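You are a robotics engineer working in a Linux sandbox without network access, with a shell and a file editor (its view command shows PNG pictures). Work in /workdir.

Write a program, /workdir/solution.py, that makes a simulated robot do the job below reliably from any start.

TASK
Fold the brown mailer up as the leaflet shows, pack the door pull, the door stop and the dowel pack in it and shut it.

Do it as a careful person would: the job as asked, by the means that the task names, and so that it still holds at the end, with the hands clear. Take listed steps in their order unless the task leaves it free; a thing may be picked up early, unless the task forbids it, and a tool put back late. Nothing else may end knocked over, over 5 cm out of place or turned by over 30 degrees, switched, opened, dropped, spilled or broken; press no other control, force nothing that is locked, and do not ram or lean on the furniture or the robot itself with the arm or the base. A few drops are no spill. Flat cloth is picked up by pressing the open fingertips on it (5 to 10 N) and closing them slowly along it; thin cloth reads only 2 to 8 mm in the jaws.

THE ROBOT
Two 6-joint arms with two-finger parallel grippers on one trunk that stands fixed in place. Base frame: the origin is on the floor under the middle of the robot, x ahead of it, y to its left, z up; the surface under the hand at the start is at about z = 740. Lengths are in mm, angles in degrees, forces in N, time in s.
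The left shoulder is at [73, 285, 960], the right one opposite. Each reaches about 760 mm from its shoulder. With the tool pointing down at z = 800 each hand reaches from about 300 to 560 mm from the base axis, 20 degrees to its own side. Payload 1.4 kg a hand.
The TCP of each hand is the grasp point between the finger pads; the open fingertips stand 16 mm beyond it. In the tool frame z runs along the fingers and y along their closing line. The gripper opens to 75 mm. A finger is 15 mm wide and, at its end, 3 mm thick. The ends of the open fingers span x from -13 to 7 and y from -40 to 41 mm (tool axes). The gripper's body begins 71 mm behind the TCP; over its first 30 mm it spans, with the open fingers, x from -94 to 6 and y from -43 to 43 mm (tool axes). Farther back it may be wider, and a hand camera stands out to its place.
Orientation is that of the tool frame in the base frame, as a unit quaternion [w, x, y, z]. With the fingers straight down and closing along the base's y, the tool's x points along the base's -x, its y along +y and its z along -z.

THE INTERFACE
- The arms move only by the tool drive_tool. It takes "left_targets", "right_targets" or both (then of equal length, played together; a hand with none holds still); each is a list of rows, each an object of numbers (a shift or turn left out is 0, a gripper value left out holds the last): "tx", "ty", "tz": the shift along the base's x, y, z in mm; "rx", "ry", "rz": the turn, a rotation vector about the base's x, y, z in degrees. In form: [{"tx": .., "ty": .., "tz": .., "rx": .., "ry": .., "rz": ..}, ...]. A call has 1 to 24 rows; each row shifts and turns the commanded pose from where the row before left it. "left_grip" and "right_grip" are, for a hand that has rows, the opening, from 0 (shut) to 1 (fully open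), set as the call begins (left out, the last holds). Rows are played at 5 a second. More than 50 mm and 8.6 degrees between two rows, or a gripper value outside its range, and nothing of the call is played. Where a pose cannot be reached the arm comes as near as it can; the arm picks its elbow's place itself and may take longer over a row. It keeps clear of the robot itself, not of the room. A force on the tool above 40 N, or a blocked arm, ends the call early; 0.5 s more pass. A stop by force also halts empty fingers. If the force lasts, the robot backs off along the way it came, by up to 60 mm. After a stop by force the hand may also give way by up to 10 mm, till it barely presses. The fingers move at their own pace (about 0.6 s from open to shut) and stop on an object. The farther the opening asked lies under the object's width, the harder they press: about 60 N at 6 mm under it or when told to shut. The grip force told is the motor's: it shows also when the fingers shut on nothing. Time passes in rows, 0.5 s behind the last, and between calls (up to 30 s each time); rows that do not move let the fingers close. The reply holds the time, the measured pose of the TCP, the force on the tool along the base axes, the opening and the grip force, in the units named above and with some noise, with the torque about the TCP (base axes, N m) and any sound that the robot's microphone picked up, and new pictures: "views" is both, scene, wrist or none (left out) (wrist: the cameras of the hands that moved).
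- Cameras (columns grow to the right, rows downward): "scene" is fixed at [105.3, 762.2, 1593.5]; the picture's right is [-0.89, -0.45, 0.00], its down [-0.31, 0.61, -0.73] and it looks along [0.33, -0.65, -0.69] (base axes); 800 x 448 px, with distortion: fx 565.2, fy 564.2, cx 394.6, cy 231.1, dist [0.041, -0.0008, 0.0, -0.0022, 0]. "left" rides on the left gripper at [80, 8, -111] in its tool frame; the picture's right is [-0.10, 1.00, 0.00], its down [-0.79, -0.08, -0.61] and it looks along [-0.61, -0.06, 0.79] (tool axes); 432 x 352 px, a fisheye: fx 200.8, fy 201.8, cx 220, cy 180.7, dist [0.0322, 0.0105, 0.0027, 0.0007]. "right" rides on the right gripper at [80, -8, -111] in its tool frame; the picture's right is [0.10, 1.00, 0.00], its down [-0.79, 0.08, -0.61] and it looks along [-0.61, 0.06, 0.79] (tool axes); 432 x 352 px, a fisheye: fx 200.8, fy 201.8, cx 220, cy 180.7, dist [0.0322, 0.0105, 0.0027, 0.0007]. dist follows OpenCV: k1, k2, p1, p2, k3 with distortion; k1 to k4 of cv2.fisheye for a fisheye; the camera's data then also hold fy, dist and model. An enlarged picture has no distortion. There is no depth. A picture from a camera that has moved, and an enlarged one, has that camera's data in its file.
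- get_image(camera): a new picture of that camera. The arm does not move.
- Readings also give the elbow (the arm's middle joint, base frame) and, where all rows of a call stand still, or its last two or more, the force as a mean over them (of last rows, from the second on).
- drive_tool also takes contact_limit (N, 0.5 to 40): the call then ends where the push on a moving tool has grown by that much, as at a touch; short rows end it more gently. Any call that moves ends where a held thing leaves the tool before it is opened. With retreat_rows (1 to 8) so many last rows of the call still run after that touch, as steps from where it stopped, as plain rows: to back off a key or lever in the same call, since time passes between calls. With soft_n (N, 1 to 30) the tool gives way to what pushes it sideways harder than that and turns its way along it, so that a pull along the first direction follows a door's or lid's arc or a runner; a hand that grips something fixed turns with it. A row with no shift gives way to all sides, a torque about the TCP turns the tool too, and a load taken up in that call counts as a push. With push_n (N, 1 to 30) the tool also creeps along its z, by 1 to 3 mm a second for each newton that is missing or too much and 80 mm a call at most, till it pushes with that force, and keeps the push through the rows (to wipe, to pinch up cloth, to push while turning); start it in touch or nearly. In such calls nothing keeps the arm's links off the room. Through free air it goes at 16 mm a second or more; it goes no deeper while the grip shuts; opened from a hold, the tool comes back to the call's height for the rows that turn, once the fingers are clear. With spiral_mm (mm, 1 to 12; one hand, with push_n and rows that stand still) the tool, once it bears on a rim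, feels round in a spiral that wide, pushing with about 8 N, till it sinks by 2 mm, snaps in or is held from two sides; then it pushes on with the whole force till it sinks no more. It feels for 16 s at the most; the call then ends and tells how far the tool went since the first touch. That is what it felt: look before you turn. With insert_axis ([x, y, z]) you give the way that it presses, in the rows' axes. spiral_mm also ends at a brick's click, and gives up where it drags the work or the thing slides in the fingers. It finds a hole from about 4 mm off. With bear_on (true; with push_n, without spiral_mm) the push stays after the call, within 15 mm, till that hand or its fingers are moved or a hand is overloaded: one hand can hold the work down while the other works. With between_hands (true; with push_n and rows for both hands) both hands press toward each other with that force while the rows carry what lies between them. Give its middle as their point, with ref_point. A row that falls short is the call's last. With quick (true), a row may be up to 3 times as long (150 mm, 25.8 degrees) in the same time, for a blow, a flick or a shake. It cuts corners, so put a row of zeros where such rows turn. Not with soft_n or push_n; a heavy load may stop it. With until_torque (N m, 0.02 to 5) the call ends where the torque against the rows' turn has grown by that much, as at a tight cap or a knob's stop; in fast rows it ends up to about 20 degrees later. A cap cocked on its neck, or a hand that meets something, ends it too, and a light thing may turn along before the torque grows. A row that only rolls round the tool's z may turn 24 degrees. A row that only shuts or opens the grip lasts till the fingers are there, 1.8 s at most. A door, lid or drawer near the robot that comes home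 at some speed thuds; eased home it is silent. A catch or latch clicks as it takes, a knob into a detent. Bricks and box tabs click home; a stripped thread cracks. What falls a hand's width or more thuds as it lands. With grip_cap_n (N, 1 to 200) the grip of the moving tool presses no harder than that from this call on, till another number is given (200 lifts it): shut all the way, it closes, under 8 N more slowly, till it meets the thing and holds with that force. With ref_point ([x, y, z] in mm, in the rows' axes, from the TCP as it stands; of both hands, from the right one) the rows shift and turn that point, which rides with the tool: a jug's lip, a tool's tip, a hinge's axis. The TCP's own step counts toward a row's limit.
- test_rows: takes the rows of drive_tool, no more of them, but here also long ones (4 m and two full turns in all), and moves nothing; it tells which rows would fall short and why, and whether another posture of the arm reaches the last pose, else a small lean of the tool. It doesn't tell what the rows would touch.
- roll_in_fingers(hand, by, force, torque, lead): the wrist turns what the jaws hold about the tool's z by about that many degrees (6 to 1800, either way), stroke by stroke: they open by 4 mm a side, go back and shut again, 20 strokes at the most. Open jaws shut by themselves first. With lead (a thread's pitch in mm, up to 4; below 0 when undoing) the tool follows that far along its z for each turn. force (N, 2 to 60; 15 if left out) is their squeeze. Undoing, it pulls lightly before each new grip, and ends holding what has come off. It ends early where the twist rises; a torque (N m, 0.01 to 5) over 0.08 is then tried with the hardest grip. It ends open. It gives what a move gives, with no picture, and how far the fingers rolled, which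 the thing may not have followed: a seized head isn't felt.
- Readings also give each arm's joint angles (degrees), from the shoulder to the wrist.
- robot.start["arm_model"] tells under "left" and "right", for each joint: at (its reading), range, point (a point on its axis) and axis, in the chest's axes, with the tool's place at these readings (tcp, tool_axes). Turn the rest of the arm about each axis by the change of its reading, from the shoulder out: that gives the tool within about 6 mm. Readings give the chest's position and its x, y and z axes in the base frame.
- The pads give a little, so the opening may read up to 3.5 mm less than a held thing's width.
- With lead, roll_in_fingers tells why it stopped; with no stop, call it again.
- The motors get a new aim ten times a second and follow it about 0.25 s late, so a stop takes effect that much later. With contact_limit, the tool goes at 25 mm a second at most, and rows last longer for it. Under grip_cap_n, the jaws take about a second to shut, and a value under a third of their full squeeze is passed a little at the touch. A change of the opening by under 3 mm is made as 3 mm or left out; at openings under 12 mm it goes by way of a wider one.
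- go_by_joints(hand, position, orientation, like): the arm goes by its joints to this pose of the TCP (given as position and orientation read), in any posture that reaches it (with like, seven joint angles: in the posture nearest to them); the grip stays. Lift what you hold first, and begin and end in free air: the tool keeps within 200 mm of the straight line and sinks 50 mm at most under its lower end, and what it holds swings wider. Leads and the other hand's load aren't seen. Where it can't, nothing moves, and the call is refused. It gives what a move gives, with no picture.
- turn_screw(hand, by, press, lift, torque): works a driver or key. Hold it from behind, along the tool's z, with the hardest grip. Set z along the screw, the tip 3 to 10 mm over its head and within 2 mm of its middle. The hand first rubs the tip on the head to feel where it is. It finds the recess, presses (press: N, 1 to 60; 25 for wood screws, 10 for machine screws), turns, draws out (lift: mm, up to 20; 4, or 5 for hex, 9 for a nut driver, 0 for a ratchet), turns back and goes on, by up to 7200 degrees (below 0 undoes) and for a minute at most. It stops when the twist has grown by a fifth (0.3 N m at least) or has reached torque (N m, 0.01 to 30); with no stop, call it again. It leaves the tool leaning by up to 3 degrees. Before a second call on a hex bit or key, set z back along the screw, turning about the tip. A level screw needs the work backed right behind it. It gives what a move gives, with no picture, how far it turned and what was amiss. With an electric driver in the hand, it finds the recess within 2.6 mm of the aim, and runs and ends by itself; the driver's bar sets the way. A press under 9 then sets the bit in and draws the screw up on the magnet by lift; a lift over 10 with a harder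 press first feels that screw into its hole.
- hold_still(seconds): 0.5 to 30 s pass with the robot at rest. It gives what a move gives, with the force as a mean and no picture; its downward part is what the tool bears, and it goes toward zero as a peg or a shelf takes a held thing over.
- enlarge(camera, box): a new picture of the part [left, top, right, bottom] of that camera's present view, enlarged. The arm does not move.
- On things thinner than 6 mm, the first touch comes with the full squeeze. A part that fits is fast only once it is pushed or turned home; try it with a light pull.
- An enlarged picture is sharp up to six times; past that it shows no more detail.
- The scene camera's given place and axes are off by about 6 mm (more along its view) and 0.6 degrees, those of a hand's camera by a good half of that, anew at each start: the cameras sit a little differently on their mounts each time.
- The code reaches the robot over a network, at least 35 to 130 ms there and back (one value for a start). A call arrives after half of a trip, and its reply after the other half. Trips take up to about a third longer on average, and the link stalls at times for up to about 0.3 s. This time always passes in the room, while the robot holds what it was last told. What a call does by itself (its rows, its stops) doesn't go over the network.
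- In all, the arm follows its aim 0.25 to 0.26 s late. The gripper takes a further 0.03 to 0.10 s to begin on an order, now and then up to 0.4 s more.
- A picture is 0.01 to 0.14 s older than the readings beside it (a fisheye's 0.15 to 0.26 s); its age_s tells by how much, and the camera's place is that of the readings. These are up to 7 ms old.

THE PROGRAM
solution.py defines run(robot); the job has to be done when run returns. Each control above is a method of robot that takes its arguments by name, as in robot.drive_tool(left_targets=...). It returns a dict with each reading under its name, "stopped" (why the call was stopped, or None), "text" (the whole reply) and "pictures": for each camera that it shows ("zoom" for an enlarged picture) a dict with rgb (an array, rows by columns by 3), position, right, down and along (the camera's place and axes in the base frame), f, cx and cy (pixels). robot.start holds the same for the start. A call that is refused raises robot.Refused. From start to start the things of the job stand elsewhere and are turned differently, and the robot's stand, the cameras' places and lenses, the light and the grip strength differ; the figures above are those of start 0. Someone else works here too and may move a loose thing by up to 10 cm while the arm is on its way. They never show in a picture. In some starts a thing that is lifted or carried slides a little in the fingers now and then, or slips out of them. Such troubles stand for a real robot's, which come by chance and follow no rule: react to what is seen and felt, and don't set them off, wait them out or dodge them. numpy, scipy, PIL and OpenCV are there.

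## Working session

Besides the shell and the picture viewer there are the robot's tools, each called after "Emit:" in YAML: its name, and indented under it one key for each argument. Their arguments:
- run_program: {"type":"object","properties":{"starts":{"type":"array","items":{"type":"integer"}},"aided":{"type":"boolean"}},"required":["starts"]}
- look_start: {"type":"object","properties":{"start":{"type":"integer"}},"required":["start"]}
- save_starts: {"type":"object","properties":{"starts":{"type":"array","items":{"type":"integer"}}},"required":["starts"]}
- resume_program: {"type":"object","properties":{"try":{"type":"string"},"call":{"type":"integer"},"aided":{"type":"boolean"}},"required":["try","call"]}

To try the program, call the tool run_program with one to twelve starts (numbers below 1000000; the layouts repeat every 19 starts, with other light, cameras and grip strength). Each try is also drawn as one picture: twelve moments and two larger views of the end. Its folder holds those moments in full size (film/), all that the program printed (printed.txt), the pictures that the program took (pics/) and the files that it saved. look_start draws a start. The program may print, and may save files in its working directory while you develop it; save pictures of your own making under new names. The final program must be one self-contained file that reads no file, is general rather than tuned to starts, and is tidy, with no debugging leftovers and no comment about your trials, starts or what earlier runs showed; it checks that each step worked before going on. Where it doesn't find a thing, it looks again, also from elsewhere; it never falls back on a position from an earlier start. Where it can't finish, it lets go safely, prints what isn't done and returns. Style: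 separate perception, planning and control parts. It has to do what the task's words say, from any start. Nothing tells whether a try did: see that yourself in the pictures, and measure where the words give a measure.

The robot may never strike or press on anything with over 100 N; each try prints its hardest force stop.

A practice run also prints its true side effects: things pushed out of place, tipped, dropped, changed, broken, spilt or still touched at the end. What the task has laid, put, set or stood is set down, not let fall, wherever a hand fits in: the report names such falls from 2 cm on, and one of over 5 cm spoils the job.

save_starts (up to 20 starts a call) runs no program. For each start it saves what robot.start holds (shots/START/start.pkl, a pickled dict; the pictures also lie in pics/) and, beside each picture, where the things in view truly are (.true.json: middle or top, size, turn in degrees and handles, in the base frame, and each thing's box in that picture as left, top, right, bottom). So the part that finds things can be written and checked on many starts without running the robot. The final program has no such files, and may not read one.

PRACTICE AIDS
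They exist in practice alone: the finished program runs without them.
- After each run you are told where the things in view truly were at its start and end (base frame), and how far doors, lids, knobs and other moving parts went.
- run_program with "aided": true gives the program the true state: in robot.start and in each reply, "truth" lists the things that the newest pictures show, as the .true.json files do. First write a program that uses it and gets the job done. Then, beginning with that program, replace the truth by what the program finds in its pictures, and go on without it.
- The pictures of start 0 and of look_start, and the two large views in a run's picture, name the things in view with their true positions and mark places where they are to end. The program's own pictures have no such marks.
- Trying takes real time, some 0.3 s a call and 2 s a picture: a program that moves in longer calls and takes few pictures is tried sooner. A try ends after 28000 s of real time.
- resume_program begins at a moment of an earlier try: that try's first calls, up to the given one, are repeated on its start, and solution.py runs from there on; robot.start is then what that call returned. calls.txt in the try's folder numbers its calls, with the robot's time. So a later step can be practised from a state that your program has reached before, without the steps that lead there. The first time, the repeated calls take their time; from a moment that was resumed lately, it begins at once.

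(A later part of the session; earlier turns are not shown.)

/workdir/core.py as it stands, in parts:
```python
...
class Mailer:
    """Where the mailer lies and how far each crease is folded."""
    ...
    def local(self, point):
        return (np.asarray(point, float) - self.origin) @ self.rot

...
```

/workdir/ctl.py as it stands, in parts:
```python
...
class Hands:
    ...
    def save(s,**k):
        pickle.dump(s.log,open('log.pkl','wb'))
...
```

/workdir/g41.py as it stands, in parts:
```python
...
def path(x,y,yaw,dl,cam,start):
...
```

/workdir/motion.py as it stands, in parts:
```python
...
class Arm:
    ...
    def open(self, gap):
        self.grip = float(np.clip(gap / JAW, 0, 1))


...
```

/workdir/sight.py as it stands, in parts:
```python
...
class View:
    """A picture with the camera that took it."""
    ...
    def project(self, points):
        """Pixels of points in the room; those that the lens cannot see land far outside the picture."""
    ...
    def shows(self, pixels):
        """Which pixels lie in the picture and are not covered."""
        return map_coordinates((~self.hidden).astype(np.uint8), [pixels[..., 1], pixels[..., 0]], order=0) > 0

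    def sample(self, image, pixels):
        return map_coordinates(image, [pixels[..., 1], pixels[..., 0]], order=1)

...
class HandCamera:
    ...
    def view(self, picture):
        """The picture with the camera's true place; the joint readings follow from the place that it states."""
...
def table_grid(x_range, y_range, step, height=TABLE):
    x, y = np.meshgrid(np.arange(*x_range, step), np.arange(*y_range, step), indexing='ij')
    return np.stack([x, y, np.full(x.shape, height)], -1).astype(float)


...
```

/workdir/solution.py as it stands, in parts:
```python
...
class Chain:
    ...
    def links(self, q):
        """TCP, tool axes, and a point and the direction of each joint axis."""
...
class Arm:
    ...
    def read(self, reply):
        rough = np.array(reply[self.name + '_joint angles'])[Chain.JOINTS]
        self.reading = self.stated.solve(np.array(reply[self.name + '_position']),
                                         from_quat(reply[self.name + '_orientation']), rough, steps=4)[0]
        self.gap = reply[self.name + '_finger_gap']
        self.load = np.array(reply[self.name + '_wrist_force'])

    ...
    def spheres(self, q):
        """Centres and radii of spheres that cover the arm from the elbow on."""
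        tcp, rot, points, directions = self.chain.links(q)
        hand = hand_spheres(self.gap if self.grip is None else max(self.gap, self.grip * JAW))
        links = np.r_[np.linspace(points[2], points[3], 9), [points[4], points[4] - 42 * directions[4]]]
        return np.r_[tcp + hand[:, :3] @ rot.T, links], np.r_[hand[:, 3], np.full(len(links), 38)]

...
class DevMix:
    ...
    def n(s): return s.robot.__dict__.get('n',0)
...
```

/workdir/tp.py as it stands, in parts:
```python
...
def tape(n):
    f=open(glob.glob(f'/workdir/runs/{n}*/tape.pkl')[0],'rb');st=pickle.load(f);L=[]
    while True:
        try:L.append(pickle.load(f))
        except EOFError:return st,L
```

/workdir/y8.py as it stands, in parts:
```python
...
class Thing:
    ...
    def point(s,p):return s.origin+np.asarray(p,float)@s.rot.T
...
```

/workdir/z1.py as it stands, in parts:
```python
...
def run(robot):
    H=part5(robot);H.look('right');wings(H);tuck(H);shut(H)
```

Emit:
run_program:
  starts: [12,13,14,15,16,17,18]
  aided: true

```text
start 12: the program ran to its end; ended at 154 s after 72 calls; force stops 0; side effects: none; picture: runs/085_start12/film.png
truly, at the start (base frame, mm): brown mailer middle [359.0, -135.0, 741.0], turned -77.0 degrees; door pull middle [564.0, 326.0, 748.0], turned 63.0 degrees; brown mailer inside top [363.0, -134.0, 743.0], turned -77.0 degrees; door stop middle [588.0, -351.0, 748.0], turned 61.0 degrees; dowel pack middle [460.0, -478.0, 748.0], turned 80.0 degrees; brown mailer left wall top middle [317.0, 46.0, 741.0], turned to 0.0 degrees (shut 90.0, open 0.0); brown mailer left outer wall middle [326.0, 7.0, 741.0], turned to 0.0 degrees (shut 90.0, open 0.0); brown mailer left front ear middle [232.0, -27.0, 741.0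], turned to -0.0 degrees (shut 90.0, open 0.0); brown mailer left inner wall middle [308.0, 84.0, 741.0], turned to 0.0 degrees (shut 90.0, open 0.0); brown mailer left back ear middle [425.0, 18.0, 741.0], turned to 0.0 degrees (shut 90.0, open 0.0); brown mailer front wall middle [261.0, -157.0, 741.0], turned to 0.0 degrees (shut 90.0, open 0.0); brown mailer back wall middle [457.0, -112.0, 741.0], turned to -0.0 degrees (shut 90.0, open 0.0); brown mailer left lid wing middle [526.0, 32.0, 741.0], turned to 0.0 degrees (shut 90.0, open 0.0); brown mailer right front ear middle [293.0, -287.0, 741.0], turned to -0.0 degrees (shut 90.0, open 0.0); brown mailer lid middle [553.0, -89.0, 741.0], turned to -0.0 degrees (shut 90.0, open 0.0); brown mailer right inner wall middle [410.0, -353.0, 741.0], turned to 0.0 degrees (shut 90.0, open 0.0)
truly, at the end (base frame, mm): brown mailer middle [359.0, -135.0, 741.0], turned -77.0 degrees; door pull middle [564.0, 326.0, 748.0], turned 63.0 degrees; brown mailer inside top [363.0, -134.0, 743.0], turned -77.0 degrees; door stop middle [588.0, -351.0, 748.0], turned 61.0 degrees; dowel pack middle [460.0, -478.0, 748.0], turned 80.0 degrees; brown mailer right inner wall middle [410.0, -353.0, 741.0], turned to 0.0 degrees (shut 90.0, open 0.0); brown mailer right front ear middle [293.0, -287.0, 741.0], turned to -0.0 degrees (shut 90.0, open 0.0); brown mailer right wall top middle [401.0, -315.0, 741.0], turned to 0.0 degrees (shut 90.0, open 0.0); brown mailer right outer wall middle [392.0, -276.0, 741.0], turned to -0.0 degrees (shut 90.0, open 0.0); brown mailer right back ear middle [486.0, -242.0, 741.0], turned to 0.0 degrees (shut 90.0, open 0.0); brown mailer front wall middle [261.0, -157.0, 741.0], turned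 to 0.0 degrees (shut 90.0, open 0.0)
truly, parts that move: brown mailer left wall top turns from 90 (shut) to 0 (open) degrees: 0 at the start, 0 to 0 on the way, 0 at the end; brown mailer left outer wall turns from 90 (shut) to 0 (open) degrees: 0 at the start, 0 to 0 on the way, 0 at the end; brown mailer left front ear turns from 90 (shut) to 0 (open) degrees: -0 at the start, -0 to -0 on the way, -0 at the end; brown mailer left inner wall turns from 90 (shut) to 0 (open) degrees: 0 at the start, 0 to 0 on the way, 0 at the end; brown mailer left back ear turns from 90 (shut) to 0 (open) degrees: 0 at the start, 0 to 0 on the way, 0 at the end; brown mailer front wall turns from 90 (shut) to 0 (open) degrees: 0 at the start, 0 to 0 on the way, 0 at the end; brown mailer back wall turns from 90 (shut) to 0 (open) degrees: -0 at the start, -0 to -0 on the way, -0 at the end; brown mailer left lid wing turns from 90 (shut) to 0 (open) degrees: 0 at the start, 0 to 0 on the way, 0 at the end

start 13: the program ran to its end; ended at 155 s after 72 calls; force stops 0; side effects: none; picture: runs/085_start13/film.png
truly, at the start (base frame, mm): brown mailer middle [391.0, -43.0, 741.0], turned -131.0 degrees; door pull middle [493.0, 400.0, 748.0], turned -93.0 degrees; brown mailer inside top [394.0, -46.0, 743.0], turned -131.0 degrees; door stop middle [296.0, -409.0, 748.0], turned -58.0 degrees; dowel pack middle [652.0, -384.0, 748.0], turned -60.0 degrees; brown mailer front wall middle [315.0, 23.0, 741.0], turned to 0.0 degrees (shut 90.0, open 0.0); brown mailer right front ear middle [228.0, -78.0, 741.0], turned to -0.0 degrees (shut 90.0, open 0.0); brown mailer right wall top middle [268.0, -182.0, 741.0], turned to 0.0 degrees (shut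 90.0, open 0.0); brown mailer right outer wall middle [295.0, -152.0, 741.0], turned to 0.0 degrees (shut 90.0, open 0.0); brown mailer right inner wall middle [242.0, -211.0, 741.0], turned to 0.0 degrees (shut 90.0, open 0.0); brown mailer left front ear middle [405.0, 123.0, 741.0], turned to -0.0 degrees (shut 90.0, open 0.0); brown mailer right back ear middle [377.0, -209.0, 741.0], turned to 0.0 degrees (shut 90.0, open 0.0); brown mailer left outer wall middle [486.0, 66.0, 741.0], turned to 0.0 degrees (shut 90.0, open 0.0); brown mailer back wall middle [466.0, -109.0, 741.0], turned to -0.0 degrees (shut 90.0, open 0.0); brown mailer right lid wing middle [458.0, -268.0, 741.0], turned to 0.0 degrees (shut 90.0, open 0.0); brown mailer left wall top middle [513.0, 96.0, 741.0], turned to 0.0 degrees (shut 90.0, open 0.0)
truly, at the end (base frame, mm): brown mailer middle [391.0, -43.0, 741.0], turned -131.0 degrees; door pull middle [493.0, 400.0, 748.0], turned -93.0 degrees; brown mailer inside top [394.0, -46.0, 743.0], turned -131.0 degrees; door stop middle [296.0, -409.0, 748.0], turned -58.0 degrees; dowel pack middle [652.0, -384.0, 748.0], turned -60.0 degrees; brown mailer right inner wall middle [242.0, -211.0, 741.0], turned to 0.0 degrees (shut 90.0, open 0.0); brown mailer right lid wing middle [458.0, -268.0, 741.0], turned to 0.0 degrees (shut 90.0, open 0.0); brown mailer right back ear middle [377.0, -209.0, 741.0], turned to 0.0 degrees (shut 90.0, open 0.0); brown mailer right wall top middle [268.0, -182.0, 741.0], turned to 0.0 degrees (shut 90.0, open 0.0); brown mailer right outer wall middle [295.0, -152.0, 741.0], turned to 0.0 degrees (shut 90.0, open 0.0)
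truly, parts that move: brown mailer front wall turns from 90 (shut) to 0 (open) degrees: 0 at the start, 0 to 0 on the way, 0 at the end; brown mailer right front ear turns from 90 (shut) to 0 (open) degrees: -0 at the start, -0 to -0 on the way, -0 at the end; brown mailer right wall top turns from 90 (shut) to 0 (open) degrees: 0 at the start, 0 to 0 on the way, 0 at the end; brown mailer right outer wall turns from 90 (shut) to 0 (open) degrees: 0 at the start, 0 to 0 on the way, 0 at the end; brown mailer right inner wall turns from 90 (shut) to 0 (open) degrees: 0 at the start, 0 to 0 on the way, 0 at the end; brown mailer left front ear turns from 90 (shut) to 0 (open) degrees: -0 at the start, -0 to -0 on the way, -0 at the end; brown mailer right back ear turns from 90 (shut) to 0 (open) degrees: 0 at the start, 0 to 0 on the way, 0 at the end; brown mailer left outer wall turns from 90 (shut) to 0 (open) degrees: 0 at the start, 0 to 0 on the way, 0 at the end

start 14: the program ran to its end; ended at 149 s after 72 calls; force stops 0; side effects: none; picture: runs/085_start14/film.png
truly, at the start (base frame, mm): brown mailer middle [486.0, 38.0, 741.0], turned 22.0 degrees; door pull middle [609.0, 319.0, 748.0], turned 114.0 degrees; brown mailer inside top [484.0, 42.0, 743.0], turned 22.0 degrees; door stop middle [299.0, -277.0, 748.0], turned -76.0 degrees; dowel pack middle [483.0, -398.0, 748.0], turned -133.0 degrees; brown mailer tuck flap middle [377.0, 312.0, 741.0], turned to -0.0 degrees (shut 90.0, open 0.0); brown mailer left inner wall middle [278.0, -45.0, 741.0], turned to 0.0 degrees (shut 90.0, open 0.0); brown mailer left front ear middle [398.0, -103.0, 741.0], turned to -0.0 degrees (shut 90.0, open 0.0); brown mailer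 left wall top middle [314.0, -30.0, 741.0], turned to 0.0 degrees (shut 90.0, open 0.0); brown mailer left outer wall middle [351.0, -15.0, 741.0], turned to 0.0 degrees (shut 90.0, open 0.0); brown mailer lid middle [412.0, 224.0, 741.0], turned to -0.0 degrees (shut 90.0, open 0.0); brown mailer left lid wing middle [296.0, 178.0, 741.0], turned to 0.0 degrees (shut 90.0, open 0.0); brown mailer left back ear middle [325.0, 81.0, 741.0], turned to 0.0 degrees (shut 90.0, open 0.0); brown mailer right lid wing middle [528.0, 270.0, 741.0], turned to 0.0 degrees (shut 90.0, open 0.0); brown mailer front wall middle [523.0, -55.0, 741.0], turned to 0.0 degrees (shut 90.0, open 0.0); brown mailer back wall middle [449.0, 132.0, 741.0], turned to -0.0 degrees (shut 90.0, open 0.0)
truly, at the end (base frame, mm): brown mailer middle [486.0, 38.0, 741.0], turned 22.0 degrees; door pull middle [609.0, 319.0, 748.0], turned 114.0 degrees; brown mailer inside top [484.0, 42.0, 743.0], turned 22.0 degrees; door stop middle [299.0, -277.0, 748.0], turned -76.0 degrees; dowel pack middle [483.0, -398.0, 748.0], turned -133.0 degrees; brown mailer tuck flap middle [377.0, 312.0, 741.0], turned to -0.0 degrees (shut 90.0, open 0.0); brown mailer left lid wing middle [296.0, 178.0, 741.0], turned to 0.0 degrees (shut 90.0, open 0.0); brown mailer lid middle [412.0, 224.0, 741.0], turned to -0.0 degrees (shut 90.0, open 0.0); brown mailer right lid wing middle [528.0, 270.0, 741.0], turned to 0.0 degrees (shut 90.0, open 0.0)
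truly, parts that move: brown mailer tuck flap turns from 90 (shut) to 0 (open) degrees: -0 at the start, -0 to -0 on the way, -0 at the end; brown mailer left inner wall turns from 90 (shut) to 0 (open) degrees: 0 at the start, 0 to 0 on the way, 0 at the end; brown mailer left front ear turns from 90 (shut) to 0 (open) degrees: -0 at the start, -0 to -0 on the way, -0 at the end; brown mailer left wall top turns from 90 (shut) to 0 (open) degrees: 0 at the start, 0 to 0 on the way, 0 at the end; brown mailer left outer wall turns from 90 (shut) to 0 (open) degrees: 0 at the start, 0 to 0 on the way, 0 at the end; brown mailer lid turns from 90 (shut) to 0 (open) degrees: -0 at the start, -0 to -0 on the way, -0 at the end; brown mailer left lid wing turns from 90 (shut) to 0 (open) degrees: 0 at the start, 0 to 0 on the way, 0 at the end; brown mailer left back ear turns from 90 (shut) to 0 (open) degrees: 0 at the start, 0 to 0 on the way, 0 at the end

start 15: the program ran to its end; ended at 146 s after 72 calls; force stops 0; side effects: none; picture: runs/085_start15/film.png
truly, at the start (base frame, mm): brown mailer middle [404.0, -89.0, 741.0], turned 40.0 degrees; door pull middle [373.0, 333.0, 748.0], turned 37.0 degrees; brown mailer inside top [402.0, -86.0, 743.0], turned 40.0 degrees; door stop middle [469.0, -408.0, 748.0], turned -77.0 degrees; dowel pack middle [592.0, -385.0, 748.0], turned 36.0 degrees; brown mailer lid middle [276.0, 63.0, 741.0], turned to -0.0 degrees (shut 90.0, open 0.0); brown mailer tuck flap middle [215.0, 136.0, 741.0], turned to -0.0 degrees (shut 90.0, open 0.0); brown mailer back wall middle [340.0, -12.0, 741.0], turned to -0.0 degrees (shut 90.0, open 0.0); brown mailer left lid wing middle [181.0, -16.0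, 741.0], turned to 0.0 degrees (shut 90.0, open 0.0); brown mailer right lid wing middle [371.0, 144.0, 741.0], turned to 0.0 degrees (shut 90.0, open 0.0); brown mailer left back ear middle [238.0, -99.0, 741.0], turned to 0.0 degrees (shut 90.0, open 0.0); brown mailer right back ear middle [443.0, 73.0, 741.0], turned to 0.0 degrees (shut 90.0, open 0.0); brown mailer left outer wall middle [293.0, -183.0, 741.0], turned to 0.0 degrees (shut 90.0, open 0.0); brown mailer right outer wall middle [515.0, 4.0, 741.0], turned to -0.0 degrees (shut 90.0, open 0.0); brown mailer left wall top middle [263.0, -208.0, 741.0], turned to 0.0 degrees (shut 90.0, open 0.0); brown mailer left inner wall middle [233.0, -233.0, 741.0], turned to 0.0 degrees (shut 90.0, open 0.0)
truly, at the end (base frame, mm): brown mailer middle [404.0, -89.0, 741.0], turned 40.0 degrees; door pull middle [373.0, 333.0, 748.0], turned 37.0 degrees; brown mailer inside top [402.0, -86.0, 743.0], turned 40.0 degrees; door stop middle [469.0, -408.0, 748.0], turned -77.0 degrees; dowel pack middle [592.0, -385.0, 748.0], turned 36.0 degrees; brown mailer left inner wall middle [233.0, -233.0, 741.0], turned to 0.0 degrees (shut 90.0, open 0.0); brown mailer left front ear middle [366.0, -251.0, 741.0], turned to -0.0 degrees (shut 90.0, open 0.0); brown mailer left wall top middle [263.0, -208.0, 741.0], turned to 0.0 degrees (shut 90.0, open 0.0); brown mailer left outer wall middle [293.0, -183.0, 741.0], turned to 0.0 degrees (shut 90.0, open 0.0); brown mailer tuck flap middle [215.0, 136.0, 741.0], turned to -0.0 degrees (shut 90.0, open 0.0); brown mailer right lid wing middle [371.0, 144.0, 741.0], turned to 0.0 degrees (shut 90.0, open 0.0); brown mailer front wall middle [469.0, -166.0, 741.0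], turned to 0.0 degrees (shut 90.0, open 0.0); brown mailer left back ear middle [238.0, -99.0, 741.0], turned to 0.0 degrees (shut 90.0, open 0.0)
truly, parts that move: brown mailer lid turns from 90 (shut) to 0 (open) degrees: -0 at the start, -0 to -0 on the way, -0 at the end; brown mailer tuck flap turns from 90 (shut) to 0 (open) degrees: -0 at the start, -0 to -0 on the way, -0 at the end; brown mailer back wall turns from 90 (shut) to 0 (open) degrees: -0 at the start, -0 to -0 on the way, -0 at the end; brown mailer left lid wing turns from 90 (shut) to 0 (open) degrees: 0 at the start, 0 to 0 on the way, 0 at the end; brown mailer right lid wing turns from 90 (shut) to 0 (open) degrees: 0 at the start, 0 to 0 on the way, 0 at the end; brown mailer left back ear turns from 90 (shut) to 0 (open) degrees: 0 at the start, 0 to 0 on the way, 0 at the end; brown mailer right back ear turns from 90 (shut) to 0 (open) degrees: 0 at the start, 0 to 0 on the way, 0 at the end; brown mailer left outer wall turns from 90 (shut) to 0 (open) degrees: 0 at the start, 0 to 0 on the way, 0 at the end

start 16: the program ran to its end; ended at 143 s after 72 calls; force stops 0; side effects: none; picture: runs/085_start16/film.png
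truly, at the start (base frame, mm): brown mailer middle [493.0, -71.0, 741.0], turned 154.0 degrees; door pull middle [527.0, 212.0, 748.0], turned -147.0 degrees; brown mailer inside top [491.0, -75.0, 743.0], turned 154.0 degrees; door stop middle [488.0, -489.0, 748.0], turned -29.0 degrees; dowel pack middle [620.0, -494.0, 748.0], turned -170.0 degrees; brown mailer right inner wall middle [292.0, 28.0, 741.0], turned to -0.0 degrees (shut 90.0, open 0.0); brown mailer right wall top middle [327.0, 10.0, 741.0], turned to 0.0 degrees (shut 90.0, open 0.0); brown mailer right outer wall middle [363.0, -7.0, 741.0], turned to -0.0 degrees (shut 90.0, open 0.0); brown mailer right back ear middle [329.0, -101.0, 741.0], turned to 0.0 degrees (shut 90.0, open 0.0); brown mailer right front ear middle [417.0, 77.0, 741.0], turned to -0.0 degrees (shut 90.0, open 0.0); brown mailer right lid wing middle [293.0, -196.0, 741.0], turned to 0.0 degrees (shut 90.0, open 0.0); brown mailer back wall middle [449.0, -161.0, 741.0], turned to -0.0 degrees (shut 90.0, open 0.0); brown mailer tuck flap middle [363.0, -336.0, 741.0], turned to -0.0 degrees (shut 90.0, open 0.0); brown mailer front wall middle [537.0, 19.0, 741.0], turned to 0.0 degrees (shut 90.0, open 0.0); brown mailer lid middle [405.0, -250.0, 741.0], turned to -0.0 degrees (shut 90.0, open 0.0)
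truly, at the end (base frame, mm): brown mailer middle [493.0, -71.0, 741.0], turned 154.0 degrees; door pull middle [527.0, 212.0, 748.0], turned -147.0 degrees; brown mailer inside top [491.0, -75.0, 743.0], turned 154.0 degrees; door stop middle [488.0, -489.0, 748.0], turned -29.0 degrees; dowel pack middle [620.0, -494.0, 748.0], turned -170.0 degrees; brown mailer tuck flap middle [363.0, -336.0, 741.0], turned to -0.0 degrees (shut 90.0, open 0.0); brown mailer lid middle [405.0, -250.0, 741.0], turned to -0.0 degrees (shut 90.0, open 0.0); brown mailer right lid wing middle [293.0, -196.0, 741.0], turned to 0.0 degrees (shut 90.0, open 0.0); brown mailer left lid wing middle [517.0, -305.0, 741.0], turned to 0.0 degrees (shut 90.0, open 0.0); brown mailer back wall middle [449.0, -161.0, 741.0], turned to -0.0 degrees (shut 90.0, open 0.0); brown mailer right back ear middle [329.0, -101.0, 741.0], turned to 0.0 degrees (shut 90.0, open 0.0)
truly, parts that move: brown mailer right inner wall turns from 90 (shut) to 0 (open) degrees: -0 at the start, -0 to -0 on the way, -0 at the end; brown mailer right wall top turns from 90 (shut) to 0 (open) degrees: 0 at the start, 0 to 0 on the way, 0 at the end; brown mailer right outer wall turns from 90 (shut) to 0 (open) degrees: -0 at the start, -0 to -0 on the way, -0 at the end; brown mailer right back ear turns from 90 (shut) to 0 (open) degrees: 0 at the start, 0 to 0 on the way, 0 at the end; brown mailer right front ear turns from 90 (shut) to 0 (open) degrees: -0 at the start, -0 to -0 on the way, -0 at the end; brown mailer right lid wing turns from 90 (shut) to 0 (open) degrees: 0 at the start, 0 to 0 on the way, 0 at the end; brown mailer back wall turns from 90 (shut) to 0 (open) degrees: -0 at the start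, -0 to -0 on the way, -0 at the end; brown mailer tuck flap turns from 90 (shut) to 0 (open) degrees: -0 at the start, -0 to -0 on the way, -0 at the end

start 17: the program ran to its end; ended at 145 s after 71 calls; force stops 0; side effects: none; picture: runs/085_start17/film.png
truly, at the start (base frame, mm): brown mailer middle [428.0, -50.0, 741.0], turned -76.0 degrees; door pull middle [460.0, 273.0, 748.0], turned -46.0 degrees; brown mailer inside top [432.0, -50.0, 743.0], turned -76.0 degrees; door stop middle [317.0, -288.0, 748.0], turned 139.0 degrees; dowel pack middle [668.0, -311.0, 748.0], turned 138.0 degrees; brown mailer left front ear middle [300.0, 56.0, 741.0], turned to -0.0 degrees (shut 90.0, open 0.0); brown mailer left wall top middle [385.0, 129.0, 741.0], turned to 0.0 degrees (shut 90.0, open 0.0); brown mailer left outer wall middle [394.0, 90.0, 741.0], turned to 0.0 degrees (shut 90.0, open 0.0); brown mailer left inner wall middle [375.0, 167.0, 741.0], turned to 0.0 degrees (shut 90.0, open 0.0); brown mailer front wall middle [331.0, -74.0, 741.0], turned to 0.0 degrees (shut 90.0, open 0.0); brown mailer left back ear middle [493.0, 103.0, 741.0], turned to 0.0 degrees (shut 90.0, open 0.0); brown mailer right front ear middle [363.0, -204.0, 741.0], turned to -0.0 degrees (shut 90.0, open 0.0); brown mailer back wall middle [526.0, -27.0, 741.0], turned to -0.0 degrees (shut 90.0, open 0.0); brown mailer right outer wall middle [462.0, -191.0, 741.0], turned to 0.0 degrees (shut 90.0, open 0.0); brown mailer right wall top middle [472.0, -230.0, 741.0], turned to 0.0 degrees (shut 90.0, open 0.0); brown mailer left lid wing middle [593.0, 118.0, 741.0], turned to 0.0 degrees (shut 90.0, open 0.0)
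truly, at the end (base frame, mm): brown mailer middle [428.0, -50.0, 741.0], turned -76.0 degrees; door pull middle [460.0, 273.0, 748.0], turned -46.0 degrees; brown mailer inside top [432.0, -50.0, 743.0], turned -76.0 degrees; door stop middle [317.0, -288.0, 748.0], turned 139.0 degrees; dowel pack middle [668.0, -311.0, 748.0], turned 138.0 degrees; brown mailer right front ear middle [363.0, -204.0, 741.0], turned to -0.0 degrees (shut 90.0, open 0.0); brown mailer right inner wall middle [481.0, -268.0, 741.0], turned to 0.0 degrees (shut 90.0, open 0.0); brown mailer right wall top middle [472.0, -230.0, 741.0], turned to 0.0 degrees (shut 90.0, open 0.0); brown mailer right outer wall middle [462.0, -191.0, 741.0], turned to 0.0 degrees (shut 90.0, open 0.0); brown mailer left inner wall middle [375.0, 167.0, 741.0], turned to 0.0 degrees (shut 90.0, open 0.0); brown mailer left wall top middle [385.0, 129.0, 741.0], turned to 0.0 degrees (shut 90.0, open 0.0)
truly, parts that move: brown mailer left front ear turns from 90 (shut) to 0 (open) degrees: -0 at the start, -0 to -0 on the way, -0 at the end; brown mailer left wall top turns from 90 (shut) to 0 (open) degrees: 0 at the start, 0 to 0 on the way, 0 at the end; brown mailer left outer wall turns from 90 (shut) to 0 (open) degrees: 0 at the start, 0 to 0 on the way, 0 at the end; brown mailer left inner wall turns from 90 (shut) to 0 (open) degrees: 0 at the start, 0 to 0 on the way, 0 at the end; brown mailer front wall turns from 90 (shut) to 0 (open) degrees: 0 at the start, 0 to 0 on the way, 0 at the end; brown mailer left back ear turns from 90 (shut) to 0 (open) degrees: 0 at the start, 0 to 0 on the way, 0 at the end; brown mailer right front ear turns from 90 (shut) to 0 (open) degrees: -0 at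 the start, -0 to -0 on the way, -0 at the end; brown mailer back wall turns from 90 (shut) to 0 (open) degrees: -0 at the start, -0 to -0 on the way, -0 at the end

start 18: the program ran to its end; ended at 146 s after 72 calls; force stops 0; side effects: none; picture: runs/085_start18/film.png
truly, at the start (base frame, mm): brown mailer middle [420.0, 149.0, 741.0], turned -72.0 degrees; door pull middle [609.0, 454.0, 748.0], turned -103.0 degrees; brown mailer inside top [423.0, 150.0, 743.0], turned -72.0 degrees; door stop middle [536.0, -220.0, 748.0], turned -23.0 degrees; dowel pack middle [681.0, -219.0, 748.0], turned -35.0 degrees; brown mailer right front ear middle [367.0, -9.0, 741.0], turned to -0.0 degrees (shut 90.0, open 0.0); brown mailer front wall middle [324.0, 118.0, 741.0], turned to 0.0 degrees (shut 90.0, open 0.0); brown mailer right wall top middle [477.0, -27.0, 741.0], turned to 0.0 degrees (shut 90.0, open 0.0); brown mailer left front ear middle [284.0, 245.0, 741.0], turned to -0.0 degrees (shut 90.0, open 0.0); brown mailer right inner wall middle [489.0, -64.0, 741.0], turned to 0.0 degrees (shut 90.0, open 0.0); brown mailer right outer wall middle [464.0, 11.0, 741.0], turned to 0.0 degrees (shut 90.0, open 0.0); brown mailer left outer wall middle [375.0, 287.0, 741.0], turned to 0.0 degrees (shut 90.0, open 0.0); brown mailer left wall top middle [363.0, 325.0, 741.0], turned to 0.0 degrees (shut 90.0, open 0.0); brown mailer left inner wall middle [350.0, 362.0, 741.0], turned to 0.0 degrees (shut 90.0, open 0.0); brown mailer right back ear middle [555.0, 52.0, 741.0], turned to 0.0 degrees (shut 90.0, open 0.0); brown mailer left back ear middle [473.0, 307.0, 741.0], turned to 0.0 degrees (shut 90.0, open 0.0)
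truly, at the end (base frame, mm): brown mailer middle [420.0, 149.0, 741.0], turned -72.0 degrees; door pull middle [609.0, 454.0, 748.0], turned -103.0 degrees; door stop middle [536.0, -220.0, 748.0], turned -23.0 degrees; dowel pack middle [681.0, -219.0, 748.0], turned -35.0 degrees; brown mailer left inner wall middle [350.0, 362.0, 741.0], turned to 0.0 degrees (shut 90.0, open 0.0); brown mailer left wall top middle [363.0, 325.0, 741.0], turned to 0.0 degrees (shut 90.0, open 0.0); brown mailer left outer wall middle [375.0, 287.0, 741.0], turned to 0.0 degrees (shut 90.0, open 0.0); brown mailer left front ear middle [284.0, 245.0, 741.0], turned to -0.0 degrees (shut 90.0, open 0.0); brown mailer left back ear middle [473.0, 307.0, 741.0], turned to 0.0 degrees (shut 90.0, open 0.0); brown mailer left lid wing middle [571.0, 329.0, 741.0], turned to 0.0 degrees (shut 90.0, open 0.0); brown mailer front wall middle [324.0, 118.0, 741.0], turned to 0.0 degrees (shut 90.0, open 0.0)
truly, parts that move: brown mailer right front ear turns from 90 (shut) to 0 (open) degrees: -0 at the start, -0 to -0 on the way, -0 at the end; brown mailer front wall turns from 90 (shut) to 0 (open) degrees: 0 at the start, 0 to 0 on the way, 0 at the end; brown mailer right wall top turns from 90 (shut) to 0 (open) degrees: 0 at the start, 0 to 0 on the way, 0 at the end; brown mailer left front ear turns from 90 (shut) to 0 (open) degrees: -0 at the start, -0 to -0 on the way, -0 at the end; brown mailer right inner wall turns from 90 (shut) to 0 (open) degrees: 0 at the start, 0 to 0 on the way, 0 at the end; brown mailer right outer wall turns from 90 (shut) to 0 (open) degrees: 0 at the start, 0 to 0 on the way, 0 at the end; brown mailer left outer wall turns from 90 (shut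) to 0 (open) degrees: 0 at the start, 0 to 0 on the way, 0 at the end; brown mailer left wall top turns from 90 (shut) to 0 (open) degrees: 0 at the start, 0 to 0 on the way, 0 at the end
```

```bash
cd /workdir; for i in runs/084* runs/085*; do echo $i $(grep -E "calibrated|IK|TRAVEL|STOP|cannot|no free" $i/dbg.txt | cut -c1-150); done
```

```text
runs/084_start0 calibrated 19 0.7 [ 299.9 -106.9 -83. ] [ 3.2 0.1 -0.9 -5.4 -0.3 0.3 -3. -0.6 -0.1 -0.1 0. 0. ] [-4.7 0.9 0.8 2.6 -1.4 2.1 0.5 -0.4 0.7
runs/084_start1 calibrated 20 0.6 [ 350.8 -105.9 -97.7] [-2.1 -0.8 0.8 0.3 -0.3 0.3 1.7 -0.7 0. -0.3 -0.2 0. ] [ 1.5 0.3 -0.4 -2.6 -0.3 -1.6 0.7 2.1 -0.5 -
runs/084_start10 calibrated 20 0.6 [455.1 187.6 154.3] [-0.3 0.6 1.2 1.1 0.3 2.3 -3.7 2.3 -4.6 0.2 0.2 -0.2] [ 1.3 1. 0.2 0.6 2.4 2.5 -1.1 1.3 -3.9 -0.
runs/084_start11 calibrated 20 0.7 [493. -39.5 127.9] [ 2.8 0.3 -0.9 -2.9 1.4 -1. 1.7 4.1 0.8 -0.2 -0.3 -0.2] [-1.6 0. 0.8 0.7 1.6 -1.7 2.7 -1.5 -3.5 -0.1
runs/084_start2 calibrated 20 0.8 [375.1 -38.8 21.1] [-0.9 0.5 -0.3 1.5 -3.4 -0.9 -0.1 -1.8 -3.5 -0.4 -0.5 0.2] [-0.8 -0. 0.9 0.8 -0.1 -2.6 -1.2 2.1 1.9 -0.2
runs/084_start3 calibrated 20 0.8 [ 298.6 -105.9 -115. ] [ 0.5 -0.4 0.5 -0.4 0.7 3.5 0.3 -2.2 1.7 -0.1 -0. 0. ] [-1. 1. 0.9 -0. -0.4 -1.6 -0.5 -0.4 -6.1
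runs/084_start4 calibrated 20 0.5 [ 421.6 -158.8 -87.2] [ 0.5 -0. 0.8 0.4 0.9 -1.7 3. -2. -2.7 -0.6 -0.1 0.2] [-0.7 0.4 1.2 0.6 -1.9 2.8 -5.3 1.2 2.2 -
runs/084_start5 calibrated 20 0.5 [ 359.5 -149. -98.1] [ 0.5 -0.2 0.2 -0.5 -0.3 -2.5 -0.2 2.5 5.6 0.1 -0.2 -0.1] [-0. 0.8 0.1 1.1 1.5 -0.4 -8.1 -2.4 2.3 -
runs/084_start6 calibrated 20 0.7 [390.2 -30.4 -47.3] [ 1.9 -0.4 0.8 -4.5 0.7 3.7 -0.9 -1.7 -1.2 -0.3 -0.4 0. ] [-2.2 0. 1. -1.2 -1.2 -0.6 0.9 -1.1 -0.7 -0.1
runs/084_start7 calibrated 19 0.6 [381. 16.4 -97.7] [-2.3 -0.1 1. 0.1 -0.9 3. -4.2 1.5 1.4 -0.1 0.3 -0.2] [ 1.7 -0.3 0.6 -3.7 0.3 -2.5 2.6 -0.9 -4.3 0.
runs/084_start8 calibrated 19 1.0 [ 418.6 67.6 -136.3] [ 1.7 0.5 1. 0.4 1.2 -0.9 -0.4 -2.9 2. -0.1 -0.2 0.2] [-2.1 -0.7 1.8 3.8 -2.7 -2.3 1.8 -2.9 2.9 -
runs/084_start9 calibrated 20 0.8 [399.7 47.1 25.6] [-2. -0.6 0.6 1.7 -1. -1.6 -0.4 -0.3 -4.2 0. 0.3 0.1] [ 1.5 0.9 -0.2 -1.2 -0. 0.8 -1.3 3.9 -1.2 -0.3
runs/085_start12 calibrated 18 0.7 [ 342.4 -148. -79.3] [ 2. -0.4 1.3 -1.5 -0.7 3.4 5.3 -1.3 -1.7 -0.1 0. 0. ] [-3. -0.1 1.4 3.8 -1.2 -0.8 -0.7 -1.5 7.7
runs/085_start13 calibrated 20 0.8 [ 390. -44.2 -131.5] [-0.4 0.1 0.5 -0.6 -0.9 2.8 -4. -1.6 1.6 0.1 -0.1 0. ] [-0.9 0. 1.6 -0.9 -0.7 3.6 1. -1.5 -2.3 -
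runs/085_start14 calibrated 18 0.6 [481.7 24.4 19.8] [ 1.8 1.4 -0.4 -0.7 -0.2 2.1 0.1 0.9 2.6 0.1 0.3 -0.1] [-1.9 -0.1 0.8 3.3 -0. 0.1 0.1 1. 2.6 -0.3
runs/085_start15 calibrated 20 0.8 [401.3 -98.9 38.3] [ 1.6 0.6 -0.9 -1. 0.8 -1. 0.1 -0. 0.6 0.1 -0.2 0. ] [-1.9 0.4 0.7 1.3 -0.4 0.5 0.9 2.8 -2.8 -0.1
runs/085_start16 calibrated 18 0.8 [499.7 -70.5 153.4] [ 0.8 -0.7 2.4 -4.7 1.3 -0.2 3.3 0.8 -10.3 0.2 -0. -0. ] [ 0.2 0.4 -1.8 1.6 1.8 1.9 0.5 -0
runs/085_start17 calibrated 20 0.4 [429.5 -66.2 -78.8] [ 2.2 0.3 -0.4 -3.1 0. -1.4 -3.3 1.4 1.8 -0.2 -0.3 -0.1] [-1.7 0.4 0.2 1.4 1.5 0.7 2.6 0.5 -2.1 0.1
runs/085_start18 calibrated 19 0.5 [409.5 152.3 -71. ] [-1.6 -0.4 1.2 1.9 -2.6 -0.4 1.6 0.1 -1.3 -0. -0. 0. ] [ 0.8 0. 0.3 0.2 -0.5 -2.3 4.2 -0.9 -0.1 -0.
```

```bash
cd /workdir && cat tp.py && cat > sv.py <<'E'
"offline access to survey runs"
import pickle,glob,numpy as np
from sight import *
def rundir(s): return f'runs/08{4 if s<12 else 5}_start{s}'
def survey(s):
    out,T=pickle.load(open(rundir(s)+'/survey.pkl','rb'))
    V=[(o[0],o[1],View(o[2],o[3],o[4],o[5]),o[6]) for o in out]
    t,c=Mailer(*T[0]),Mailer(*T[1])
    things={}
    for o in out:
        for x in o[6] or []:
            if not x['name'].startswith('brown'):things[x['name']]=dict(x,cal=c.point(t.local(x['centre'])),calyaw=x['yaw']+c.yaw-t.yaw)
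    return V,c,things
def top(view,grid):
    px=view.project(grid);seen=view.shows(px)
    return np.stack([view.sample(view.rgb[...,k].astype(np.float32),px) for k in range(3)],-1),seen
def show(img): return np.ascontiguousarray(img[::-1,::-1]).clip(0,255).astype(np.uint8)
E
cat > /tmp/t.py <<'E'
import sys;sys.path.insert(0,'/workdir')
from sv import *
from PIL import Image
s=int(sys.argv[1]);V,b,T=survey(s);print(T.keys());print(T.get('leaflet'))
ims=[v[2].rgb for v in V]
while len(ims)%4:ims.append(ims[0]*0)
m=np.vstack([np.hstack(ims[i:i+4]) for i in range(0,len(ims),4)])
Image.fromarray(m).resize((1400,m.shape[0]*1400//m.shape[1])).save('tmp/m.png')
E
python3 /tmp/t.py 16
```

```text
import pickle,glob
def tape(n):
    f=open(glob.glob(f'/workdir/runs/{n}*/tape.pkl')[0],'rb');st=pickle.load(f);L=[]
    while True:
        try:L.append(pickle.load(f))
        except EOFError:return st,L
dict_keys(['door pull', 'door stop', 'dowel pack', 'leaflet', 'offcut'])
{'name': 'leaflet', 'centre': [834.0, 287.0, 873.0], 'size': [420.0, 193.0, 265.0], 'yaw': -106.0, 'tilt': 0, 'foot_top_z': [740.0, 1005.0], 'cal': array([844.44660988, 283.92333041, 873.        ]), 'calyaw': np.float64(-106.59906539846506)}
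```

View /workdir/tmp/m.png

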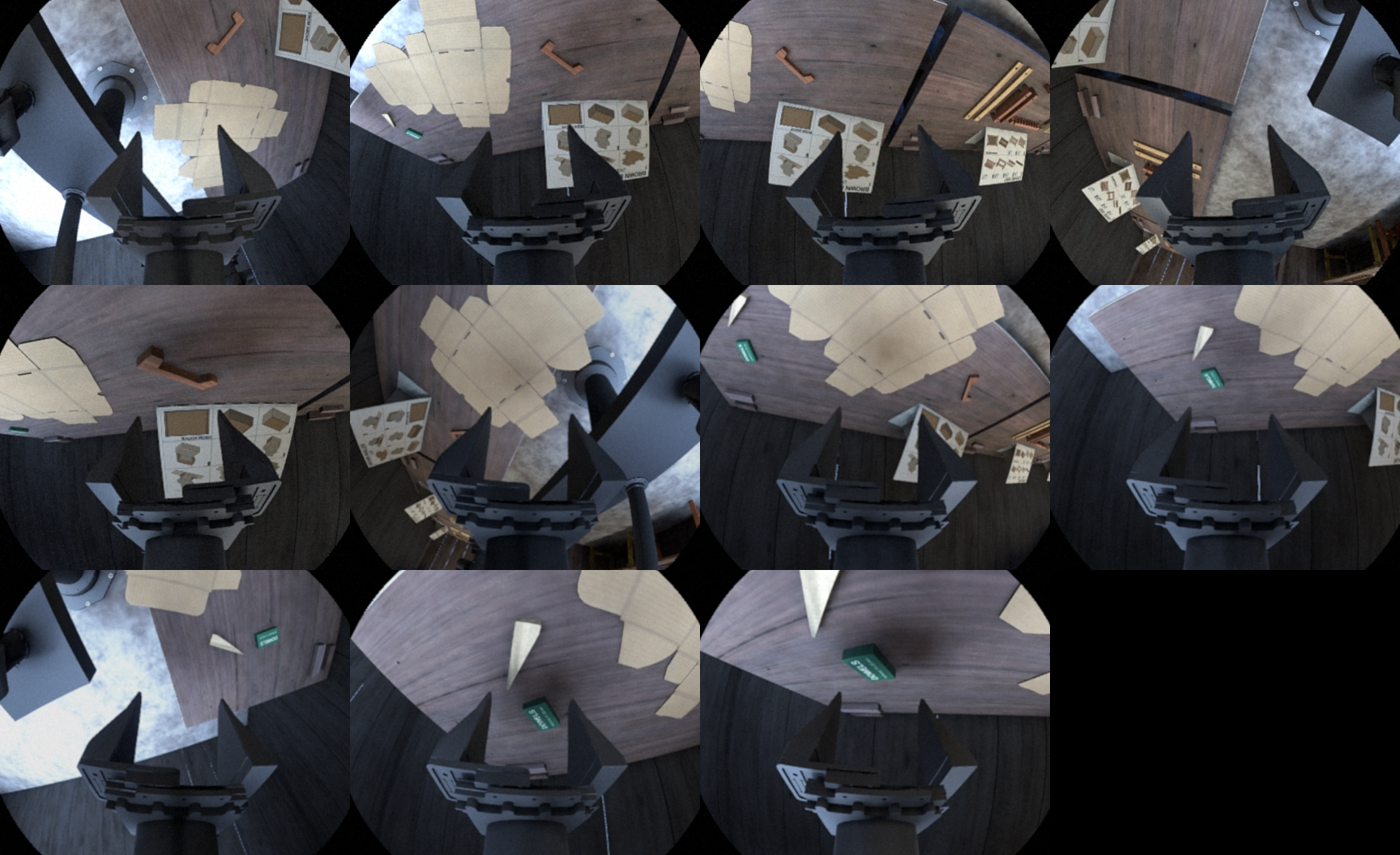

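```bash
cd /workdir && cat > /tmp/t.py <<'E'
import sys;sys.path.insert(0,'/workdir')
from sv import *
from PIL import Image
import warnings;warnings.simplefilter('ignore')
grid=table_grid((100,1100),(-850,850),5);ims=[]
for s in range(19):
    V,b,T=survey(s);S=[]
    for tag,arm,v,_ in V:
        if tag!='survey':continue
        im,seen=top(v,grid);im[~seen]=np.nan;S.append(im)
    im=show(np.nan_to_num(np.nanmedian(S,0))*1.3);cv2.putText(im,str(s),(5,190),0,.6,(255,0,0),2);ims.append(im)
    print(s,[(k,T[k]['cal'][:2].round().tolist(),T[k]['size'],round(T[k]['calyaw'])) for k in T if k not in('door pull','door stop','dowel pack')])
ims.append(ims[0]*0)
m=np.vstack([np.hstack(ims[i:i+4]) for i in range(0,20,4)]);Image.fromarray(m).save('tmp/m.png')
E
python3 /tmp/t.py
```

```text
0 [('leaflet', [759.0, 318.0], [420.0, 193.0, 265.0], -96), ('offcut', [795.0, -571.0], [116.0, 40.0, 23.0], -98)]
1 [('leaflet', [745.0, 292.0], [420.0, 193.0, 265.0], -78), ('offcut', [811.0, -600.0], [141.0, 50.0, 24.0], -91)]
2 [('leaflet', [645.0, 351.0], [420.0, 193.0, 265.0], -91), ('offcut', [770.0, -574.0], [116.0, 40.0, 23.0], -94)]
3 [('leaflet', [688.0, 305.0], [420.0, 193.0, 265.0], -85), ('offcut', [813.0, -583.0], [116.0, 40.0, 23.0], -95)]
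4 [('leaflet', [742.0, 293.0], [420.0, 193.0, 265.0], -84), ('offcut', [781.0, -622.0], [141.0, 50.0, 24.0], -92)]
5 [('leaflet', [741.0, 208.0], [420.0, 193.0, 265.0], -95), ('offcut', [821.0, -624.0], [116.0, 40.0, 23.0], -94)]
6 [('leaflet', [773.0, 439.0], [420.0, 193.0, 265.0], -91), ('offcut', [823.0, -492.0], [116.0, 40.0, 23.0], -95)]
7 [('leaflet', [734.0, 384.0], [420.0, 193.0, 265.0], -70), ('offcut', [805.0, -453.0], [141.0, 50.0, 24.0], -91)]
8 [('leaflet', [724.0, 427.0], [420.0, 193.0, 265.0], -83), ('offcut', [715.0, -484.0], [141.0, 50.0, 24.0], -93)]
9 [('leaflet', [709.0, 417.0], [420.0, 193.0, 265.0], -98)]
10 [('leaflet', [820.0, 477.0], [420.0, 193.0, 265.0], -82), ('offcut', [834.0, -418.0], [141.0, 50.0, 24.0], -92)]
11 [('leaflet', [865.0, 274.0], [420.0, 193.0, 265.0], -90), ('offcut', [908.0, -606.0], [116.0, 40.0, 23.0], -96)]
12 [('leaflet', [794.0, 289.0], [420.0, 193.0, 265.0], -85), ('offcut', [840.0, -604.0], [116.0, 40.0, 23.0], -96)]
13 [('leaflet', [762.0, 402.0], [420.0, 193.0, 265.0], -94), ('offcut', [870.0, -525.0], [116.0, 40.0, 23.0], -94)]
14 [('leaflet', [786.0, 402.0], [420.0, 193.0, 265.0], -89), ('offcut', [851.0, -498.0], [116.0, 40.0, 23.0], -96)]
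15 [('leaflet', [747.0, 322.0], [420.0, 193.0, 265.0], -76), ('offcut', [773.0, -592.0], [141.0, 50.0, 24.0], -94)]
16 [('leaflet', [844.0, 284.0], [420.0, 193.0, 265.0], -107), ('offcut', [891.0, -625.0], [141.0, 50.0, 24.0], -93)]
17 [('leaflet', [811.0, 385.0], [420.0, 193.0, 265.0], -101), ('offcut', [856.0, -507.0], [116.0, 40.0, 23.0], -97)]
18 [('leaflet', [819.0, 522.0], [420.0, 193.0, 265.0], -84), ('offcut', [924.0, -408.0], [116.0, 40.0, 23.0], -93)]
```

View /workdir/tmp/m.png

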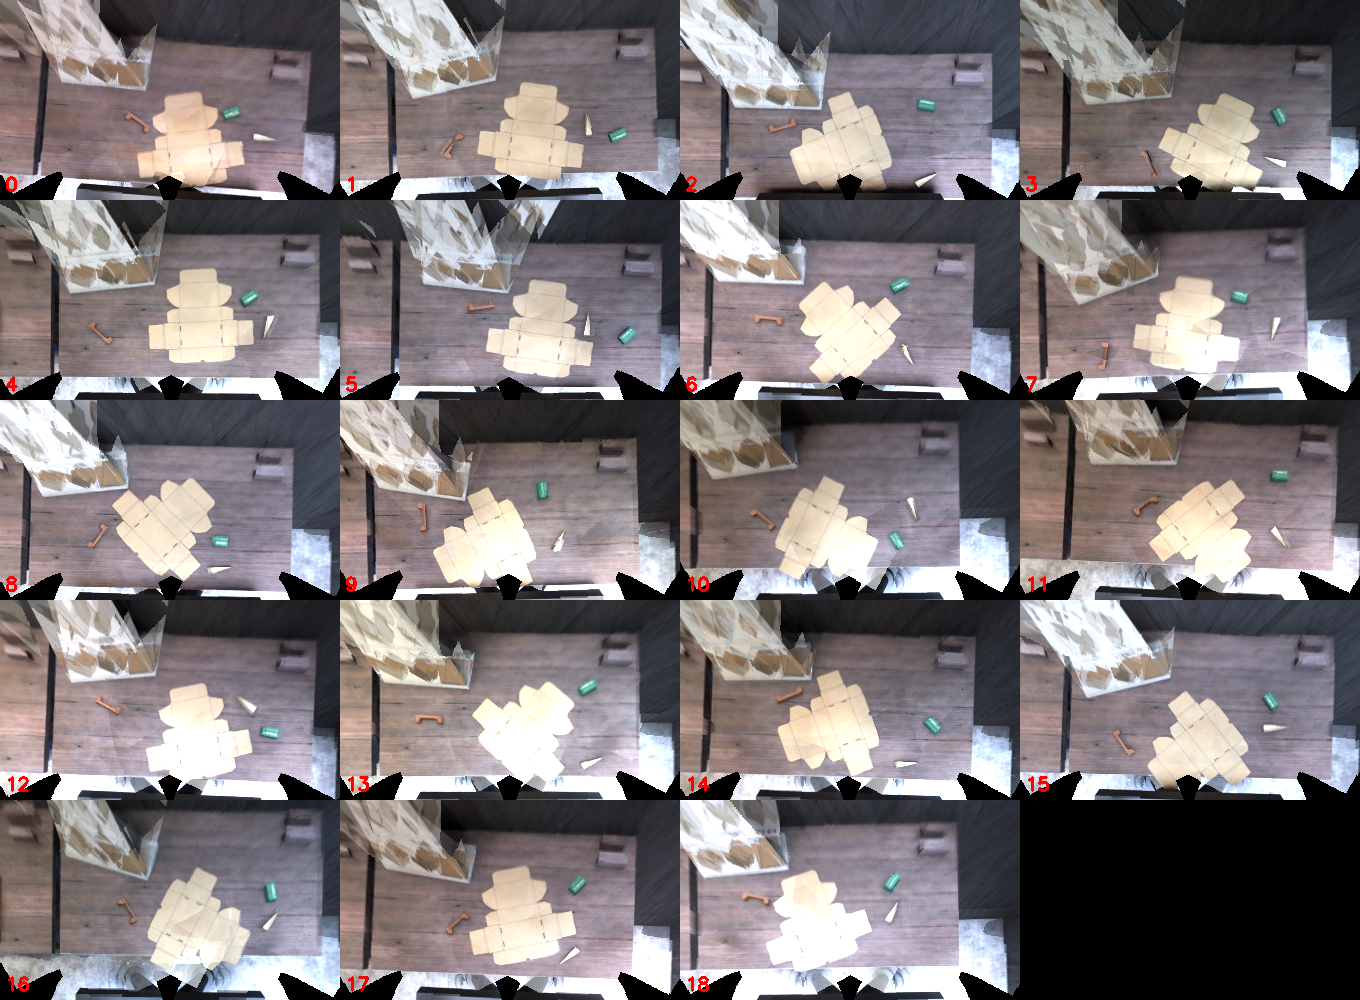

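```bash
cd /workdir && cat > mkset.py <<'E'
"replay a run's logic from its tape and keep each picture with its calibrated camera and the true box"
import sys,os,pickle,re,traceback
run,n,*files=sys.argv[1:]
os.system(f'cd /workdir && cp solution.py /tmp/keep.py && sh b.sh {" ".join(files)} {run}:{n} && cp solution.py /tmp/sol_set.py && cp /tmp/keep.py solution.py')
os.chdir('/workdir/tmp');g={};exec(compile(open('/tmp/sol_set.py').read(),'sol','exec'),g)
out=[];old=g['DevMix'].look
def look(s,c='scene',tag='',box=None,take=True):
    keep=s.box;r=old(s,c,tag,box,True);t=s.box
    if not take:s.box=keep
    T=r.get('truth',[]);known=[g['pname'](x['name']) for x in T if 'now' in x];m=[x for x in T if x['name']=='brown mailer']
    pic=list(r['pictures'].values())[0]
    if c=='scene':v=g['View'](pic)
    else:v=s.cameras[s.left if c=='left' else s.right].view(pic)
    out.append(dict(n=s.n(),cam=c,view=(v.picture,v.place,v.rot,v.hidden),box=(t.x,t.y,t.yaw,t.folds),known=known,tilt=m[0]['tilt'] if m else None,arms={a.name:(a.spheres(a.q),a.chain.links(a.q),a.gap) for a in s.arms},T0=[(b.x,b.y,b.yaw) for b in s.T0]))
    return r
g['DevMix'].look=look
class Fake:
    class Refused(Exception):pass
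    start=None
    def __getattr__(s,n):raise SystemExit
try:g['run'](Fake())
except SystemExit:pass
except Exception:traceback.print_exc()
pickle.dump(out,open(f'/workdir/tmp/set_{run[:3]}.pkl','wb'));print(len(out))
E
python3 -c "
from tp import *
print(len(tape('083')[1]),len(tape('077')[1]))"; python3 mkset.py 083_start13 $(python3 -c "
from tp import *
print(len(tape('083')[1]))") y1.py y2.py y3.py y4.py y5.py y6.py z1.py; python3 - <<'E'
import pickle
S=pickle.load(open('/workdir/tmp/set_083.pkl','rb'))
for i,e in enumerate(S):print(i,e['n'],e['cam'][0],e['tilt'],len(e['known']),end=' | ')
E
```

```text
347 390
75
0 46 s 0 6 | 1 54 r 0 11 | 2 57 r 0 11 | 3 64 r 0 11 | 4 67 r 16 11 | 5 72 r 0 11 | 6 75 r 0 11 | 7 77 r 0 11 | 8 82 l 0 11 | 9 84 l 0 11 | 10 86 l 0 11 | 11 88 r 0 11 | 12 89 l 0 11 | 13 94 r 0 11 | 14 98 l 0 11 | 15 100 l 0 11 | 16 102 r 0 11 | 17 116 r 0 11 | 18 119 r 0 12 | 19 121 r 0 12 | 20 123 r 0 12 | 21 126 r 0 12 | 22 132 r 0 12 | 23 136 r 0 12 | 24 138 r 0 12 | 25 140 r 0 12 | 26 143 r 0 12 | 27 147 r 0 12 | 28 151 r 0 12 | 29 154 r 5 12 | 30 156 r 5 12 | 31 158 r 0 12 | 32 163 r 0 12 | 33 165 r 0 11 | 34 167 r 0 11 | 35 169 r 0 11 | 36 171 r 0 11 | 37 173 r 0 11 | 38 175 r 0 11 | 39 177 r 0 11 | 40 179 r 0 11 | 41 186 r 0 11 | 42 189 r 0 11 | 43 191 r 0 11 | 44 193 r 0 11 | 45 195 r 0 11 | 46 197 r 0 11 | 47 199 r 0 11 | 48 200 r 0 11 | 49 207 r 0 11 | 50 210 l 0 11 | 51 212 l 0 11 | 52 214 l 0 11 | 53 217 l 0 11 | 54 223 l 0 12 | 55 227 l 0 12 | 56 229 l 0 12 | 57 231 l 0 11 | 58 234 l 0 12 | 59 237 l 6 12 | 60 244 l 0 12 | 61 246 l 0 12 | 62 248 l 0 12 | 63 250 l 0 12 | 64 252 l 0 12 | 65 254 l 0 12 | 66 260 l 0 11 | 67 265 l 0 12 | 68 267 l 0 11 | 69 268 r 0 11 | 70 277 r 2 12 | 71 280 r 2 12 | 72 286 l 0 11 | 73 288 r 0 12 | 74 290 r 4 12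 | Traceback (most recent call last):
  File "/workdir/mkset.py", line 21, in <module>
    try:g['run'](Fake())
        ~~~~~~~~^^^^^^^^
  File "sol", line 1281, in run
  File "sol", line 1256, in run
  File "sol", line 1233, in tuck
  File "sol", line 442, in go
  File "sol", line 1271, in call
RuntimeError: tape differs at 299: get_image vs drive_tool
```

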